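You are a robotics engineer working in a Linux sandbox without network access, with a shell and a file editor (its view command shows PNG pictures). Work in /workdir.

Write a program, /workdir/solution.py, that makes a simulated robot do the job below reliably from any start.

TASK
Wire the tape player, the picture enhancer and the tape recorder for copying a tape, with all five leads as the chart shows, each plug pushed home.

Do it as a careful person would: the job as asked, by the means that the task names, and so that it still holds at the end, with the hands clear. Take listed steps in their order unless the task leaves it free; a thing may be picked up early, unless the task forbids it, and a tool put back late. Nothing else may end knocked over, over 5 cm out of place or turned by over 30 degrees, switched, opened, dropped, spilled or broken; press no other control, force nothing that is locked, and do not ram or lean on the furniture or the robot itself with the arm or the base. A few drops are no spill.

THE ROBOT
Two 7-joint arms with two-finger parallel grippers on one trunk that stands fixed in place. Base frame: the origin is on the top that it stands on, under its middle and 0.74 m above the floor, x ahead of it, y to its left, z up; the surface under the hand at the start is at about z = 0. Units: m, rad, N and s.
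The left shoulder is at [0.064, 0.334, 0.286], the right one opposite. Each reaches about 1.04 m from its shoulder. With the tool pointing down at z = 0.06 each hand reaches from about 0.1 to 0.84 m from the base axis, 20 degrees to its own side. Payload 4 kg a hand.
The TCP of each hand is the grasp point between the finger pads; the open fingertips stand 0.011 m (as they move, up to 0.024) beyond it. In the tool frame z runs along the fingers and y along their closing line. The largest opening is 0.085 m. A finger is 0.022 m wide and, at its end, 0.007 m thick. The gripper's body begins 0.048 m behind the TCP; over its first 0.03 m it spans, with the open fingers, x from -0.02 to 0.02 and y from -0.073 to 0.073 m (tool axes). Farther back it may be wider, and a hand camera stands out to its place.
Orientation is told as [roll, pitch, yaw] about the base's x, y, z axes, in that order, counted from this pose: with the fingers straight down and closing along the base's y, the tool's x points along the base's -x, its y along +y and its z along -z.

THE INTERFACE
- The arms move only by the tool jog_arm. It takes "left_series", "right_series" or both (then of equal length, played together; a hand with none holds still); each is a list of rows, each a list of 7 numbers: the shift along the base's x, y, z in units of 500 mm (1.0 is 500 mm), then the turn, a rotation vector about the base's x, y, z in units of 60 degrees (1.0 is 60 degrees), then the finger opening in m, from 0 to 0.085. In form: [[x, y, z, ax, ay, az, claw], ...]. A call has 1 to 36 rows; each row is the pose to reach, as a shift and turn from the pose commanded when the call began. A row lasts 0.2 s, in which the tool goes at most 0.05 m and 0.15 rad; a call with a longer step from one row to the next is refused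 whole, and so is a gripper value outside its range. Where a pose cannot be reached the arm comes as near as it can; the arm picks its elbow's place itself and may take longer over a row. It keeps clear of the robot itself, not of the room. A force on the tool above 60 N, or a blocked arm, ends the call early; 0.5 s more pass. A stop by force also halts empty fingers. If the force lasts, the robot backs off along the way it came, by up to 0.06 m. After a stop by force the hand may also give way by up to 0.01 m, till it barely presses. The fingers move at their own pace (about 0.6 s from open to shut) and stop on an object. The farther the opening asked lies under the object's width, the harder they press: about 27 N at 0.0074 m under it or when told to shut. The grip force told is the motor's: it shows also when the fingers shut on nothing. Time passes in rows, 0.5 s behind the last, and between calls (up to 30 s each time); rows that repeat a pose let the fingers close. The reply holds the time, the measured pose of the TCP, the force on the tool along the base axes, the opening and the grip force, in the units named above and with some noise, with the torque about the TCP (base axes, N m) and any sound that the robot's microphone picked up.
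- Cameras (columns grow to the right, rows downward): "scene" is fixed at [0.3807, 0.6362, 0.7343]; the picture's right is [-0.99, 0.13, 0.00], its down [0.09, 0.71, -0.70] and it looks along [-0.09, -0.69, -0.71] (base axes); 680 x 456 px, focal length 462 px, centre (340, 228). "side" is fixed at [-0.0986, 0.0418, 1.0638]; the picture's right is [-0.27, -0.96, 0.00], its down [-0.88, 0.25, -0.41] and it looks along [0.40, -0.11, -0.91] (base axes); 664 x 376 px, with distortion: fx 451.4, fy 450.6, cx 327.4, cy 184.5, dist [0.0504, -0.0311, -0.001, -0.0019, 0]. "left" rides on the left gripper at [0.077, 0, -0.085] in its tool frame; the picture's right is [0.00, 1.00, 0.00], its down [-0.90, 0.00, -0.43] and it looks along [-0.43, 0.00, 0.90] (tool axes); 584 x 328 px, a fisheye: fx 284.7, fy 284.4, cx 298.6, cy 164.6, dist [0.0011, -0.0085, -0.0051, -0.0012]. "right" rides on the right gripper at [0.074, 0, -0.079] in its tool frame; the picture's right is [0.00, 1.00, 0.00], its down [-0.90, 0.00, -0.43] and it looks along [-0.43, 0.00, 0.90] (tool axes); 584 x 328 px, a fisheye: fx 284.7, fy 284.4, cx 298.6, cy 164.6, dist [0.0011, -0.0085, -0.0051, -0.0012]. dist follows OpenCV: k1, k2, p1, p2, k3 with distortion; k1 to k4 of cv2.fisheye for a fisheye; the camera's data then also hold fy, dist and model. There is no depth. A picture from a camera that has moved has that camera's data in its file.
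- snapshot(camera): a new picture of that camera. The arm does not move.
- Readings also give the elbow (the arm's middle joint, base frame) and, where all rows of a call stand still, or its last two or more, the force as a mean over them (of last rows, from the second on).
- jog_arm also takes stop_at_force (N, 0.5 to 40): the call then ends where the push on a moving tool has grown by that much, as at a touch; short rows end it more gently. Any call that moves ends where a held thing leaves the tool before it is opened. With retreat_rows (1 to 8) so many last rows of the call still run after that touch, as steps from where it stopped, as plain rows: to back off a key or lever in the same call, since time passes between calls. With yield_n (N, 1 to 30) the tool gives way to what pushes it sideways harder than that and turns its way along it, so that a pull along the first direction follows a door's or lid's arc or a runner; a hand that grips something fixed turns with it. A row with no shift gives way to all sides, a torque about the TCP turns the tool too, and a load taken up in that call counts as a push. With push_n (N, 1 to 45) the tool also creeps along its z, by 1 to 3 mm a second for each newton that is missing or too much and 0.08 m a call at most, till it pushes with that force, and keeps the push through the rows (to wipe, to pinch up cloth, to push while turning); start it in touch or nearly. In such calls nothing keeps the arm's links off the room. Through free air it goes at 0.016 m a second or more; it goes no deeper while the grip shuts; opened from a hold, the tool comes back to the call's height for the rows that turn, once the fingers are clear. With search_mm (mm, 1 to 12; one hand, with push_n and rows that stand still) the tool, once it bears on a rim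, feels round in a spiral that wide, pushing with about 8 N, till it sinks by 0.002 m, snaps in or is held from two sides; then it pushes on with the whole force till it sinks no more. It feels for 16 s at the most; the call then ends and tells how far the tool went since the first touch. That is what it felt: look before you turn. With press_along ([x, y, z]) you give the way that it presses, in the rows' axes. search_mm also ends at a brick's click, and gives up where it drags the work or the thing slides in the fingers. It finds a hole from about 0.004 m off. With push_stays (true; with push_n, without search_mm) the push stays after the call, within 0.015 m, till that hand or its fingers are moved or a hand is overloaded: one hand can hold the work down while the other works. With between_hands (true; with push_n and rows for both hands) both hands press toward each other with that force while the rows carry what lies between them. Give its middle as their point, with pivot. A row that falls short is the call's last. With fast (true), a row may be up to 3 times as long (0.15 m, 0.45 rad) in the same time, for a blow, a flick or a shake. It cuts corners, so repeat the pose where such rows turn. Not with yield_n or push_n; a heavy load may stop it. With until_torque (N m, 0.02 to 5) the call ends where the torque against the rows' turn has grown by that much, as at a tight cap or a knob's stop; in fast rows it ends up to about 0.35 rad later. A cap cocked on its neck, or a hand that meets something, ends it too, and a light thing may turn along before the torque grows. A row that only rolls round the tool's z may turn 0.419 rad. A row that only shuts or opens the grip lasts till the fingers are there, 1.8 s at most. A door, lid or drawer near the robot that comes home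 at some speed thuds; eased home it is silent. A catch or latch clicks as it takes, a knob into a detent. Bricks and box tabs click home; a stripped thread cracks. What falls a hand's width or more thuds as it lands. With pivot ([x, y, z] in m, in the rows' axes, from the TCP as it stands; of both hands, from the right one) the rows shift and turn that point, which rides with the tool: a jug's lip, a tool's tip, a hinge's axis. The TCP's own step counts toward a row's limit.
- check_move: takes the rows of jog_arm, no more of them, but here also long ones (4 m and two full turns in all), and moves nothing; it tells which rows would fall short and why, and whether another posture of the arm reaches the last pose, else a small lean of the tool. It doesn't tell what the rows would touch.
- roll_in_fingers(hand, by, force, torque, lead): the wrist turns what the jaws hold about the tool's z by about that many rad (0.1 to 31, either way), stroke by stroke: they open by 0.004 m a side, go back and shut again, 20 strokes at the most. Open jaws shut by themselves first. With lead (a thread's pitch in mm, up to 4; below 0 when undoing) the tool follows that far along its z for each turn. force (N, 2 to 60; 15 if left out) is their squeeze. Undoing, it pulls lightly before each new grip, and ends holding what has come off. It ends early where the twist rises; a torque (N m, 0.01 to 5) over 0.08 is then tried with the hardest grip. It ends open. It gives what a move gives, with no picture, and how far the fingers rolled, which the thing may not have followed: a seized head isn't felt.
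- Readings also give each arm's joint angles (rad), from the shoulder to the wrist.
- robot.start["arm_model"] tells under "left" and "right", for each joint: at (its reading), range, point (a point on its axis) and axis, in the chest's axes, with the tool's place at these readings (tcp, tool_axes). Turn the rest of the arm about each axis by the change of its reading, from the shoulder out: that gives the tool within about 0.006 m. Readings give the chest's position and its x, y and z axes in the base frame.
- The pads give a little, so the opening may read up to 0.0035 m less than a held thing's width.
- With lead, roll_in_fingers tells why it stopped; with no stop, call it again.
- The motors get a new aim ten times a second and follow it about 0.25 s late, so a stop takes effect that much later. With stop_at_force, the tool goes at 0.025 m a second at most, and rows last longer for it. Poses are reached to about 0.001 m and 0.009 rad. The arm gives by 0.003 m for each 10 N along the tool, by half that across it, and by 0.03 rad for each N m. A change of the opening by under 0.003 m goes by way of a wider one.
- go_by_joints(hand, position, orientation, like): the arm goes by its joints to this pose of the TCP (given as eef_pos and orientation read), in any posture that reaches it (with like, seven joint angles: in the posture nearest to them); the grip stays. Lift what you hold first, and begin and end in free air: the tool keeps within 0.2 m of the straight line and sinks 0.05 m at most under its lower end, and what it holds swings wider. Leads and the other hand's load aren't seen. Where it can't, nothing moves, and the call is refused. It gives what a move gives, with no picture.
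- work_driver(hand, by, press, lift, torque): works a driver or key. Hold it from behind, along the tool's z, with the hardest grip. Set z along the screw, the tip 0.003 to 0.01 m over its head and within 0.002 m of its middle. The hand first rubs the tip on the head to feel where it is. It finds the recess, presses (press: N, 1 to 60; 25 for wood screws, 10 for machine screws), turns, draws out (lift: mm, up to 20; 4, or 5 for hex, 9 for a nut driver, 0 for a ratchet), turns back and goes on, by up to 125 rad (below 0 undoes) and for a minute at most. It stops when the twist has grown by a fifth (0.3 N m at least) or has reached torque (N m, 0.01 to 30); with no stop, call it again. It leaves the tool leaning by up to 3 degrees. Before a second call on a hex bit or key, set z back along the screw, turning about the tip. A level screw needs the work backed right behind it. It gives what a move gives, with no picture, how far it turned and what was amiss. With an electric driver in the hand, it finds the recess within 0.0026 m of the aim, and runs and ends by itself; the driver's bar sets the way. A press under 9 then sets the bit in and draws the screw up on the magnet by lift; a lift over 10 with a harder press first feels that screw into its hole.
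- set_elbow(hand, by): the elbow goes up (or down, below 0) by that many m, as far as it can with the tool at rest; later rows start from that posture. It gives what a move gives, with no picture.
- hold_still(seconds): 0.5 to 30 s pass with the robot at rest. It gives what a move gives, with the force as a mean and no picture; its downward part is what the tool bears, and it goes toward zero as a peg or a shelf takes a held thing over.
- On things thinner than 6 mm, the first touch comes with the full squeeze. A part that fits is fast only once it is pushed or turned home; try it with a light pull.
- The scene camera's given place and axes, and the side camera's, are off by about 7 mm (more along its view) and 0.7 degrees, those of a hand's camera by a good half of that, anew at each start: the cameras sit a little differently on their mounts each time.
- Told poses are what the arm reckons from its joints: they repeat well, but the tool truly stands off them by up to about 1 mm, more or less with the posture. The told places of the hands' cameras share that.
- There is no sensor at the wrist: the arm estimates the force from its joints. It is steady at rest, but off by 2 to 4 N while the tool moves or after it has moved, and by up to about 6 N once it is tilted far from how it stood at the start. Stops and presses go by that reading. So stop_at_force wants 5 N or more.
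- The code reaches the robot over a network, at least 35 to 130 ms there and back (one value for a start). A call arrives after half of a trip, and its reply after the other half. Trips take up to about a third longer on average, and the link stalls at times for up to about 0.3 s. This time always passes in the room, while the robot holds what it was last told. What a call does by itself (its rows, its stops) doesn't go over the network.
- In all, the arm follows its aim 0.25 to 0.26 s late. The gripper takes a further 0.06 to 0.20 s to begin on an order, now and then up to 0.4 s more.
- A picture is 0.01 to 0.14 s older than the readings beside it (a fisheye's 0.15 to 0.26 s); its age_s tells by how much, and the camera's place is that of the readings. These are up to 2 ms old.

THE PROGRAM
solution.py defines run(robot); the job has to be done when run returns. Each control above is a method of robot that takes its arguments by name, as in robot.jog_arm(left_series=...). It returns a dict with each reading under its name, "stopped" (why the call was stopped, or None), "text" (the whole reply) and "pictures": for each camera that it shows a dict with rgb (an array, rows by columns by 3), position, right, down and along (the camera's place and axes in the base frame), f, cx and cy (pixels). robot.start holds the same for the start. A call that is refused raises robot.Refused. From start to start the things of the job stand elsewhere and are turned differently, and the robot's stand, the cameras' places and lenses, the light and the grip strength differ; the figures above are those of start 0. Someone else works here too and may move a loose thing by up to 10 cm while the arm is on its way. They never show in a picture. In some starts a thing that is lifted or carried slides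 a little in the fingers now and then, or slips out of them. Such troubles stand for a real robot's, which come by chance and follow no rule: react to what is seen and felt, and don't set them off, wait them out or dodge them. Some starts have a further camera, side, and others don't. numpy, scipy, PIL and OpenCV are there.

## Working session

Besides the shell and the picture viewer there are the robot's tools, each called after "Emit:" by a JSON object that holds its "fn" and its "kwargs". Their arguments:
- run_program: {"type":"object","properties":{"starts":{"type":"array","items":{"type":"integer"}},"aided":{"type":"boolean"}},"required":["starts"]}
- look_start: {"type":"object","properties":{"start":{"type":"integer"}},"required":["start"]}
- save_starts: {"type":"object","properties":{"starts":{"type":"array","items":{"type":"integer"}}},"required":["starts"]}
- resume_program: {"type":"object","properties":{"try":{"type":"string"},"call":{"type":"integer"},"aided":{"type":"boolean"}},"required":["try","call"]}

Start 0 reads:
time: 0.0
left_eef_pos: [0.4588, -0.0286, 0.3708]
left_orientation: [0.0, 0.0, 0.0]
left_wrist_force: [0.0, 0.0, 0.0]
left_ft_torque: [0.0, 0.0, 0.0]
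left_finger_gap: 0.0852
left_grip_force: 0.1
left_joint angles: [0.834, 0.562, 0.229, 0.892, -0.122, 1.698, 2.485]
left_elbow: [0.2159, 0.167, 0.6409]
right_eef_pos: [0.4214, -0.4236, 0.3384]
right_orientation: [0.0, 0.0, 0.002]
right_wrist_force: [0.0, 0.0, 0.0]
right_ft_torque: [0.0, 0.0, 0.0]
right_finger_gap: 0.0852
right_grip_force: 0.0
right_joint angles: [0.641, 0.23, 1.136, 1.618, -0.211, 1.428, -2.625]
right_elbow: [0.1471, -0.2761, 0.6939]
chest position: [-0.0002, -0.0, 0.2861]
chest axes: [[1.0, 0.0004, 0.0], [-0.0004, 1.0, 0.0], [0.0, 0.0, 1.0]]
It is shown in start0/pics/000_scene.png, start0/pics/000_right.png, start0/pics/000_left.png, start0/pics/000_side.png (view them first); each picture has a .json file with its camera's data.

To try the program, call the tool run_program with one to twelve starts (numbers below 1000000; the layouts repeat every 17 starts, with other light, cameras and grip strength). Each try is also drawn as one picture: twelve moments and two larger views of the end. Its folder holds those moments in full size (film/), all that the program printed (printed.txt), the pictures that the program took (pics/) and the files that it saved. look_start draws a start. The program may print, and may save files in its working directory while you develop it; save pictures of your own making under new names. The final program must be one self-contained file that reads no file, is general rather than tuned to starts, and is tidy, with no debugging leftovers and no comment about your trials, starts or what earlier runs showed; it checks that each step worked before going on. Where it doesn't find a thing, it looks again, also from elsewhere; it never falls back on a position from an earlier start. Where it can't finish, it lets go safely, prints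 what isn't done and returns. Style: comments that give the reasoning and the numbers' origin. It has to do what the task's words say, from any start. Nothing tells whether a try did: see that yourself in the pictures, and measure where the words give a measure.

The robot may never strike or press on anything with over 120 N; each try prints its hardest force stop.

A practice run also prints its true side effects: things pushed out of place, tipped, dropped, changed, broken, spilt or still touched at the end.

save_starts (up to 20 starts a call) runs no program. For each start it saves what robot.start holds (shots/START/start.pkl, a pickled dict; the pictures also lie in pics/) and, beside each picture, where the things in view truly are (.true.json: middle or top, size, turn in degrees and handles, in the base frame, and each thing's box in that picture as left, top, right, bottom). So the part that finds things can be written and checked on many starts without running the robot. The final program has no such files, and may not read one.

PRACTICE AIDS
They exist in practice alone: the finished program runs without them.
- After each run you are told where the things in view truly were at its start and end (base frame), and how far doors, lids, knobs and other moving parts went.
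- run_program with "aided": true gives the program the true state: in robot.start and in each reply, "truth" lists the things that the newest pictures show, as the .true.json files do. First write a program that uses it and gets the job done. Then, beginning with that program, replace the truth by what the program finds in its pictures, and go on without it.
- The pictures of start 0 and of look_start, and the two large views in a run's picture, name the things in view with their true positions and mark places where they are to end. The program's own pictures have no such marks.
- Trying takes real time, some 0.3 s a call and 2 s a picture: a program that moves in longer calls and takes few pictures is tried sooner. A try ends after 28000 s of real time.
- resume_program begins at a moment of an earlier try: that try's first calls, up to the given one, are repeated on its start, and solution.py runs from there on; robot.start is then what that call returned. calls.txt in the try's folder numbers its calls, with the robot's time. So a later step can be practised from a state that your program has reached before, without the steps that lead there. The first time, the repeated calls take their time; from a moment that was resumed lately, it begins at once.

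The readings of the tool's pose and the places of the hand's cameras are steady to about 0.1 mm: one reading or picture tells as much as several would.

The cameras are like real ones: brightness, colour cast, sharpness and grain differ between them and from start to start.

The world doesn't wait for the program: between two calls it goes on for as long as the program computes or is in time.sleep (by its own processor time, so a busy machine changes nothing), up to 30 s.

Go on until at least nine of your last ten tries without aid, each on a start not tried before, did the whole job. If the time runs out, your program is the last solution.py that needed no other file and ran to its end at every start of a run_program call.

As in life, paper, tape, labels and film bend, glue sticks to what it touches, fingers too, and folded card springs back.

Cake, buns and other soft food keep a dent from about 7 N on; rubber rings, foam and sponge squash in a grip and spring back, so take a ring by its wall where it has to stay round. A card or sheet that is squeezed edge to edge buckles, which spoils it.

```bash
cd /workdir; ls -laR . | head -50; cat start0/pics/*.json; nproc; free -g; python3 -c "import cv2, scipy, numpy; print(cv2.__version__, scipy.__version__, numpy.__version__)"
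```

```text
.:
total 16
drwxr-xr-x  4 agent agent 4096 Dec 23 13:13 .
drwxr-xr-x 22 root  root  4096 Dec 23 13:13 ..
drwxr-xr-x  2 agent agent 4096 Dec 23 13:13 pics
drwxr-xr-x  3 agent agent 4096 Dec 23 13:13 start0

./pics:
total 8
drwxr-xr-x 2 agent agent 4096 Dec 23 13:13 .
drwxr-xr-x 4 agent agent 4096 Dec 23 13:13 ..

./start0:
total 12
drwxr-xr-x 3 agent agent 4096 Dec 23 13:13 .
drwxr-xr-x 4 agent agent 4096 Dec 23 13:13 ..
drwxr-xr-x 2 agent agent 4096 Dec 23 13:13 pics

./start0/pics:
total 1340
drwxr-xr-x 2 agent agent   4096 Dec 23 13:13 .
drwxr-xr-x 3 agent agent   4096 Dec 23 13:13 ..
-rw-r--r-- 1 agent agent    276 Jan  1  1970 000_left.json
-rw-r--r-- 1 agent agent 259049 Jan  1  1970 000_left.png
-rw-r--r-- 1 agent agent    275 Jan  1  1970 000_right.json
-rw-r--r-- 1 agent agent 284595 Jan  1  1970 000_right.png
-rw-r--r-- 1 agent agent    195 Jan  1  1970 000_scene.json
-rw-r--r-- 1 agent agent 460542 Jan  1  1970 000_scene.png
-rw-r--r-- 1 agent agent    279 Jan  1  1970 000_side.json
-rw-r--r-- 1 agent agent 334843 Jan  1  1970 000_side.png
{"position": [0.3816, -0.0284, 0.4556], "right": [-0.0005, 1.0, -0.0013], "down": [0.9026, 0.0011, 0.4305], "along": [0.4305, -0.0009, -0.9026], "f": 284.7, "cx": 298.6, "cy": 164.6, "fy": 284.4, "dist": [0.0011, -0.0085, -0.0051, -0.0012], "model": "fisheye", "age_s": 0.174}{"position": [0.3465, -0.4243, 0.4175], "right": [-0.0015, 1.0, -0.001], "down": [0.9023, 0.0018, 0.4313], "along": [0.4313, -0.0002, -0.9023], "f": 284.7, "cx": 298.6, "cy": 164.6, "fy": 284.4, "dist": [0.0011, -0.0085, -0.0051, -0.0012], "model": "fisheye", "age_s": 0.246}{"position": [0.3807, 0.6362, 0.7343], "right": [-0.9921, 0.1251, 0.0], "down": [0.0894, 0.709, -0.6995], "along": [-0.0875, -0.694, -0.7146], "f": 461.7, "cx": 340.0, "cy":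 228.0, "age_s": 0.08}{"position": [-0.0986, 0.0418, 1.0638], "right": [-0.2721, -0.9623, 0.0], "down": [-0.8763, 0.2478, -0.4131], "along": [0.3975, -0.1124, -0.9107], "f": 451.4, "cx": 327.4, "cy": 184.5, "fy": 450.6, "dist": [0.0504, -0.0311, -0.001, -0.0019, 0], "model": "radial", "age_s": 0.075}2
               total        used        free      shared  buff/cache   available
Mem:               3           0           3           0           0           3
Swap:              0           0           0
4.12.0 1.16.1 2.3.5
```

View /workdir/start0/pics/000_scene.png

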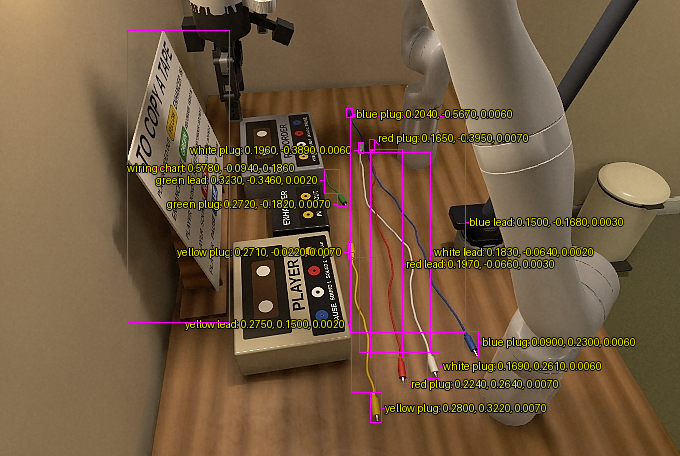

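View /workdir/start0/pics/000_side.png

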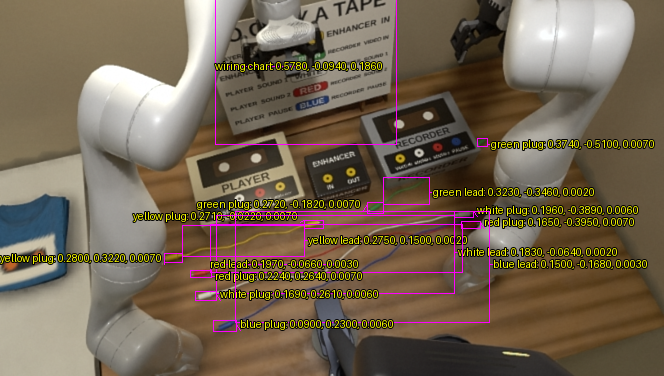

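View /workdir/start0/pics/000_left.png

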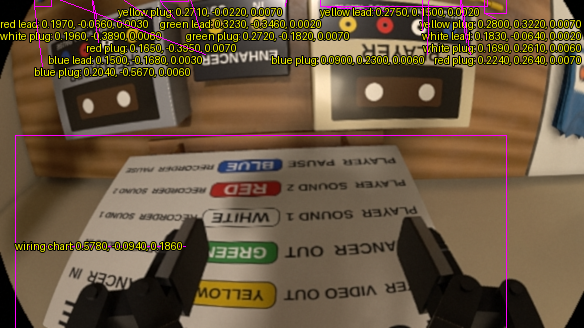

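View /workdir/start0/pics/000_right.png

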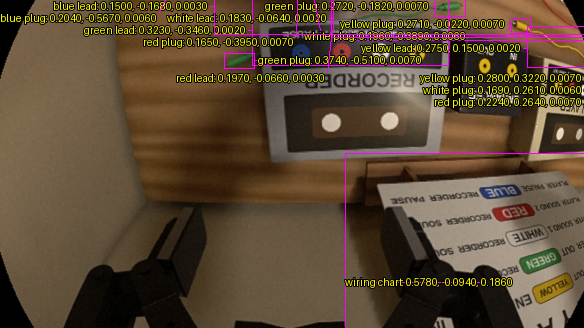

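Emit:
{"fn": "save_starts", "kwargs": {"starts": [0,1,2,3,4,5,6,7,8,9,10,11,12,13,14,15,16,17,18,19]}}

```text
shots/0: start.pkl, pics/000_scene.true.json, pics/000_right.true.json, pics/000_left.true.json, pics/000_side.true.json
shots/1: start.pkl, pics/000_scene.true.json, pics/000_right.true.json, pics/000_left.true.json, pics/000_side.true.json
shots/2: start.pkl, pics/000_scene.true.json, pics/000_right.true.json, pics/000_left.true.json, pics/000_side.true.json
shots/3: start.pkl, pics/000_scene.true.json, pics/000_right.true.json, pics/000_left.true.json, pics/000_side.true.json
shots/4: start.pkl, pics/000_scene.true.json, pics/000_right.true.json, pics/000_left.true.json, pics/000_side.true.json
shots/5: start.pkl, pics/000_scene.true.json, pics/000_right.true.json, pics/000_left.true.json, pics/000_side.true.json
shots/6: start.pkl, pics/000_scene.true.json, pics/000_right.true.json, pics/000_left.true.json, pics/000_side.true.json
shots/7: start.pkl, pics/000_scene.true.json, pics/000_right.true.json, pics/000_left.true.json, pics/000_side.true.json
shots/8: start.pkl, pics/000_scene.true.json, pics/000_right.true.json, pics/000_left.true.json, pics/000_side.true.json
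shots/9: start.pkl, pics/000_scene.true.json, pics/000_right.true.json, pics/000_left.true.json, pics/000_side.true.json
shots/10: start.pkl, pics/000_scene.true.json, pics/000_right.true.json, pics/000_left.true.json, pics/000_side.true.json
shots/11: start.pkl, pics/000_scene.true.json, pics/000_right.true.json, pics/000_left.true.json, pics/000_side.true.json
shots/12: start.pkl, pics/000_scene.true.json, pics/000_right.true.json, pics/000_left.true.json, pics/000_side.true.json
shots/13: start.pkl, pics/000_scene.true.json, pics/000_right.true.json, pics/000_left.true.json, pics/000_side.true.json
shots/14: start.pkl, pics/000_scene.true.json, pics/000_right.true.json, pics/000_left.true.json, pics/000_side.true.json
shots/15: start.pkl, pics/000_scene.true.json, pics/000_right.true.json, pics/000_left.true.json, pics/000_side.true.json
shots/16: start.pkl, pics/000_scene.true.json, pics/000_right.true.json, pics/000_left.true.json, pics/000_side.true.json
shots/17: start.pkl, pics/000_scene.true.json, pics/000_right.true.json, pics/000_left.true.json, pics/000_side.true.json
shots/18: start.pkl, pics/000_scene.true.json, pics/000_right.true.json, pics/000_left.true.json, pics/000_side.true.json
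shots/19: start.pkl, pics/000_scene.true.json, pics/000_right.true.json, pics/000_left.true.json, pics/000_side.true.json
```

```bash
cd /workdir; ls shots/0 shots/0/pics; cat shots/0/pics/000_scene.true.json; echo; python3 -c "
import pickle
d=pickle.load(open('shots/0/start.pkl','rb'))
for k,v in d.items():
    if k=='pictures':
        for c,p in v.items(): print(c,{a:(b if a!='rgb' else b.shape) for a,b in p.items()})
    else: print(k,v)
"
```

```text
shots/0:
pics
start.pkl

shots/0/pics:
000_left.json
000_left.png
000_left.true.json
000_right.json
000_right.png
000_right.true.json
000_scene.json
000_scene.png
000_scene.true.json
000_side.json
000_side.png
000_side.true.json
{"time_s": 0.0, "things": [{"name": "yellow lead", "centre": [0.275, 0.15, 0.002], "corners": [[0.279, 0.3, 0.006], [0.272, 0.0, 0.006], [0.272, 0.0, 0.006], [0.279, 0.3, 0.006]], "top_z": 0.006, "box": [351, 257, 375, 392]}, {"name": "yellow plug", "centre": [0.28, 0.322, 0.007], "size": [0.013, 0.013, 0.048], "yaw": 2.0, "tilt": 90, "foot_top_z": [0.0, 0.013], "box": [370, 392, 381, 422]}, {"name": "yellow plug", "centre": [0.271, -0.022, 0.007], "size": [0.013, 0.013, 0.048], "yaw": 3.0, "tilt": 90, "foot_top_z": [0.0, 0.013], "box": [348, 241, 355, 259]}, {"name": "green lead", "centre": [0.323, -0.346, 0.002], "corners": [[0.278, -0.202, 0.006], [0.367, -0.489, 0.006], [0.367, -0.489, 0.006], [0.278, -0.202, 0.006]], "top_z": 0.006, "box": [324, 169, 339, 193]}, {"name": "green plug", "centre": [0.272, -0.182, 0.007], "size": [0.013, 0.013, 0.048], "yaw": -168.0, "tilt": 90, "foot_top_z": [0.0, 0.013], "box": [337, 193, 347, 206]}, {"name": "green plug", "centre": [0.374, -0.51, 0.007], "size": [0.013, 0.013, 0.048], "yaw": 22.0, "tilt": 90, "foot_top_z": [-0.001, 0.014]}, {"name": "white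 lead", "centre": [0.183, -0.064, 0.002], "corners": [[0.17, 0.239, 0.006], [0.199, -0.367, 0.006], [0.199, -0.367, 0.006], [0.17, 0.239, 0.006]], "top_z": 0.006, "box": [359, 152, 430, 352]}, {"name": "white plug", "centre": [0.169, 0.261, 0.006], "size": [0.013, 0.013, 0.048], "yaw": -179.0, "tilt": 90, "foot_top_z": [0.0, 0.013], "box": [427, 352, 439, 378]}, {"name": "white plug", "centre": [0.196, -0.389, 0.006], "size": [0.013, 0.013, 0.048], "yaw": -7.0, "tilt": 90, "foot_top_z": [-0.001, 0.014], "box": [358, 142, 363, 153]}, {"name": "red lead", "centre": [0.197, -0.066, 0.003], "corners": [[0.169, -0.374, 0.007], [0.169, -0.374, 0.007], [0.222, 0.242, 0.007], [0.222, 0.242, 0.007]], "top_z": 0.007, "box": [370, 149, 402, 357]}, {"name": "red plug", "centre": [0.224, 0.264, 0.007], "size": [0.013, 0.013, 0.048], "yaw": 58.0, "tilt": 90, "foot_top_z": [0.0, 0.013], "box": [397, 357, 407, 383]}, {"name": "red plug", "centre": [0.165, -0.395, 0.007], "size": [0.013, 0.013, 0.048], "yaw": -7.0, "tilt": 90, "foot_top_z": [0.0, 0.013], "box": [369, 139, 374, 150]}, {"name": "blue lead", "centre": [0.15, -0.168, 0.003], "corners": [[0.094, 0.206, 0.006], [0.201, -0.543, 0.006], [0.201, -0.543, 0.006], [0.094, 0.206, 0.006]], "top_z": 0.006, "box": [350, 116, 465, 332]}, {"name": "blue plug", "centre": [0.09, 0.23, 0.006], "size": [0.013, 0.013, 0.052], "yaw": 8.0, "tilt": 90, "foot_top_z": [-0.001, 0.014], "box": [463, 331, 478, 357]}, {"name": "blue plug", "centre": [0.204, -0.567, 0.006], "size": [0.013, 0.013, 0.052], "yaw": -173.0, "tilt": 90, "foot_top_z": [-0.001, 0.014], "box": [346, 108, 352, 117]}, {"name": "wiring chart", "centre": [0.578, -0.094, 0.186], "size": [0.42, 0.085, 0.372], "yaw": -88.0, "tilt": 0, "foot_top_z": [0.0, 0.372], "box": [127, 30, 229, 322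]}]}
stopped None
text time: 0.0
left_eef_pos: [0.4588, -0.0286, 0.3708]
left_orientation: [0.0, 0.0, 0.0]
left_wrist_force: [0.0, 0.0, 0.0]
left_ft_torque: [0.0, 0.0, 0.0]
left_finger_gap: 0.0852
left_grip_force: 0.1
left_joint angles: [0.834, 0.562, 0.229, 0.892, -0.122, 1.698, 2.485]
left_elbow: [0.2159, 0.167, 0.6409]
right_eef_pos: [0.4214, -0.4236, 0.3384]
right_orientation: [0.0, 0.0, 0.002]
right_wrist_force: [0.0, 0.0, 0.0]
right_ft_torque: [0.0, 0.0, 0.0]
right_finger_gap: 0.0852
right_grip_force: 0.0
right_joint angles: [0.641, 0.23, 1.136, 1.618, -0.211, 1.428, -2.625]
right_elbow: [0.1471, -0.2761, 0.6939]
chest position: [-0.0002, -0.0, 0.2861]
chest axes: [[1.0, 0.0004, 0.0], [-0.0004, 1.0, 0.0], [0.0, 0.0, 1.0]]
time 0.0
left_eef_pos [0.4588, -0.0286, 0.3708]
left_orientation [0.0, 0.0, 0.0]
left_wrist_force [0.0, 0.0, 0.0]
left_ft_torque [0.0, 0.0, 0.0]
left_finger_gap 0.0852
left_grip_force 0.1
left_joint angles [0.834, 0.562, 0.229, 0.892, -0.122, 1.698, 2.485]
left_elbow [0.2159, 0.167, 0.6409]
right_eef_pos [0.4214, -0.4236, 0.3384]
right_orientation [0.0, 0.0, 0.002]
right_wrist_force [0.0, 0.0, 0.0]
right_ft_torque [0.0, 0.0, 0.0]
right_finger_gap 0.0852
right_grip_force 0.0
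right_joint angles [0.641, 0.23, 1.136, 1.618, -0.211, 1.428, -2.625]
right_elbow [0.1471, -0.2761, 0.6939]
chest position [-0.0002, -0.0, 0.2861]
chest axes [[1.0, 0.0004, 0.0], [-0.0004, 1.0, 0.0], [0.0, 0.0, 1.0]]
scene {'position': array([0.3807, 0.6362, 0.7343]), 'right': array([-0.9921,  0.1251,  0.    ]), 'down': array([ 0.0894,  0.709 , -0.6995]), 'along': array([-0.0875, -0.694 , -0.7146]), 'f': 461.7, 'cx': 340.0, 'cy': 228.0, 'age_s': 0.08, 'rgb': (456, 680, 3)}
right {'position': array([ 0.3465, -0.4243,  0.4175]), 'right': array([-0.0015,  1.    , -0.001 ]), 'down': array([0.9023, 0.0018, 0.4313]), 'along': array([ 4.313e-01, -2.000e-04, -9.023e-01]), 'f': 284.7, 'cx': 298.6, 'cy': 164.6, 'fy': 284.4, 'dist': array([ 0.0011, -0.0085, -0.0051, -0.0012]), 'model': 'fisheye', 'age_s': 0.246, 'rgb': (328, 584, 3)}
left {'position': array([ 0.3816, -0.0284,  0.4556]), 'right': array([-5.0e-04,  1.0e+00, -1.3e-03]), 'down': array([0.9026, 0.0011, 0.4305]), 'along': array([ 4.305e-01, -9.000e-04, -9.026e-01]), 'f': 284.7, 'cx': 298.6, 'cy': 164.6, 'fy': 284.4, 'dist': array([ 0.0011, -0.0085, -0.0051, -0.0012]), 'model': 'fisheye', 'age_s': 0.174, 'rgb': (328, 584, 3)}
side {'position': array([-0.0986,  0.0418,  1.0638]), 'right': array([-0.2721, -0.9623,  0.    ]), 'down': array([-0.8763,  0.2478, -0.4131]), 'along': array([ 0.3975, -0.1124, -0.9107]), 'f': 451.4, 'cx': 327.4, 'cy': 184.5, 'fy': 450.6, 'dist': array([ 0.0504, -0.0311, -0.001 , -0.0019,  0.    ]), 'model': 'radial', 'age_s': 0.075, 'rgb': (376, 664, 3)}
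arm_model {'left': {'at': [0.83409, 0.56235, 0.22829, 0.89117, -0.12217, 1.6989, 2.4857], 'range': [[-3.05433, 3.05433], [-2.19911, 2.19911], [-3.05433, 3.05433], [0.03491, 2.53073], [-3.05433, 3.05433], [-2.04204, 2.04204], [-3.05433, 3.05433]], 'point': [[0.06, 0.33, -0.1283], [0.064, 0.3336, 0.0], [0.1441, 0.2548, 0.178], [0.2156, 0.1667, 0.3552], [0.3757, 0.0356, 0.3811], [0.4589, -0.0286, 0.3946], [0.4588, -0.0288, 0.2272]], 'axis': [[0.0, 0.0, -1.0], [0.7407, 0.6719, 0.0], [0.3582, -0.3949, 0.846], [0.5928, 0.7963, 0.1207], [0.7862, -0.6046, 0.1278], [0.6097, 0.7927, -0.0003], [-0.0002, -0.0002, -1.0]], 'slides': [False, False, False, False, False, False, False], 'tcp': [0.4588, -0.0288, 0.0851], 'tool_axes': [[-1.0, -0.0003, 0.0002], [-0.0003, 1.0, -0.0002], [-0.0002, -0.0002, -1.0]]}, 'right': {'at': [0.64123, 0.23126, 1.13656, 1.61844, -0.21188, 1.42716, -2.62498], 'range': [[-3.05433, 3.05433], [-2.19911, 2.19911], [-3.05433, 3.05433], [0.03491, 2.53073], [-3.05433, 3.05433], [-2.04204, 2.04204], [-3.05433, 3.05433]], 'point': [[0.06, -0.33, -0.1283], [0.0632, -0.3343, 0.0], [0.1057, -0.3106, 0.2048], [0.1472, -0.2762, 0.4083], [0.3296, -0.3724, 0.3772], [0.4209, -0.4239, 0.3621], [0.4211, -0.4238, 0.1946]], 'axis': [[0.0, 0.0, 1.0], [-0.5982, 0.8013, 0.0], [-0.1836, -0.1371, -0.9734], [0.4559, 0.8654, -0.2079], [-0.8611, 0.4879, 0.1427], [0.493, 0.87, 0.0002], [-0.0006, 0.0001, 1.0]], 'slides': [False, False, False, False, False, False, False], 'tcp': [0.4212, -0.4238, 0.0526], 'tool_axes': [[-1.0, -0.0011, -0.0005], [-0.0011, 1.0, -0.0001], [0.0006, -0.0001, -1.0]]}}
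```

```bash
cd /workdir; mkdir -p tmp; cat > mont.py <<'E'
import sys, cv2, numpy as np
def mont(ims, cols, out, scale=1.0, labels=None):
    ims=[cv2.imread(i) if isinstance(i,str) else i for i in ims]
    ims=[cv2.resize(i,None,fx=scale,fy=scale,interpolation=cv2.INTER_CUBIC if scale>1 else cv2.INTER_AREA) if scale!=1 else i.copy() for i in ims]
    h=max(i.shape[0] for i in ims); w=max(i.shape[1] for i in ims)
    rows=(len(ims)+cols-1)//cols
    M=np.zeros((rows*h,cols*w,3),np.uint8)
    for k,i in enumerate(ims):
        if labels: cv2.putText(i,str(labels[k]),(4,16),0,0.55,(0,255,255),2)
        M[k//cols*h:k//cols*h+i.shape[0],k%cols*w:k%cols*w+i.shape[1]]=i
    cv2.imwrite(out,M)
if __name__=='__main__':
    import os
    mont(sys.argv[4:],int(sys.argv[2]),sys.argv[1],float(sys.argv[3]),labels=[p.replace('.png','').replace('/pics/',' ').replace('shots/','')[-22:] for p in sys.argv[4:]])
E
python3 mont.py tmp/a.png 3 1 $(for i in 0 1 2 3 4 5 6 7 8; do echo shots/$i/pics/000_scene.png; done)
python3 mont.py tmp/b.png 3 1 $(for i in 9 10 11 12 13 14 15 16 17; do echo shots/$i/pics/000_scene.png; done)
python3 mont.py tmp/c.png 3 1 $(for i in 0 1 2 3 4 5 6 7 8; do echo shots/$i/pics/000_side.png; done)
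python3 mont.py tmp/d.png 3 1 $(for i in 9 10 11 12 13 14 15 16 17; do echo shots/$i/pics/000_side.png; done)

```

```text
(no output)
```

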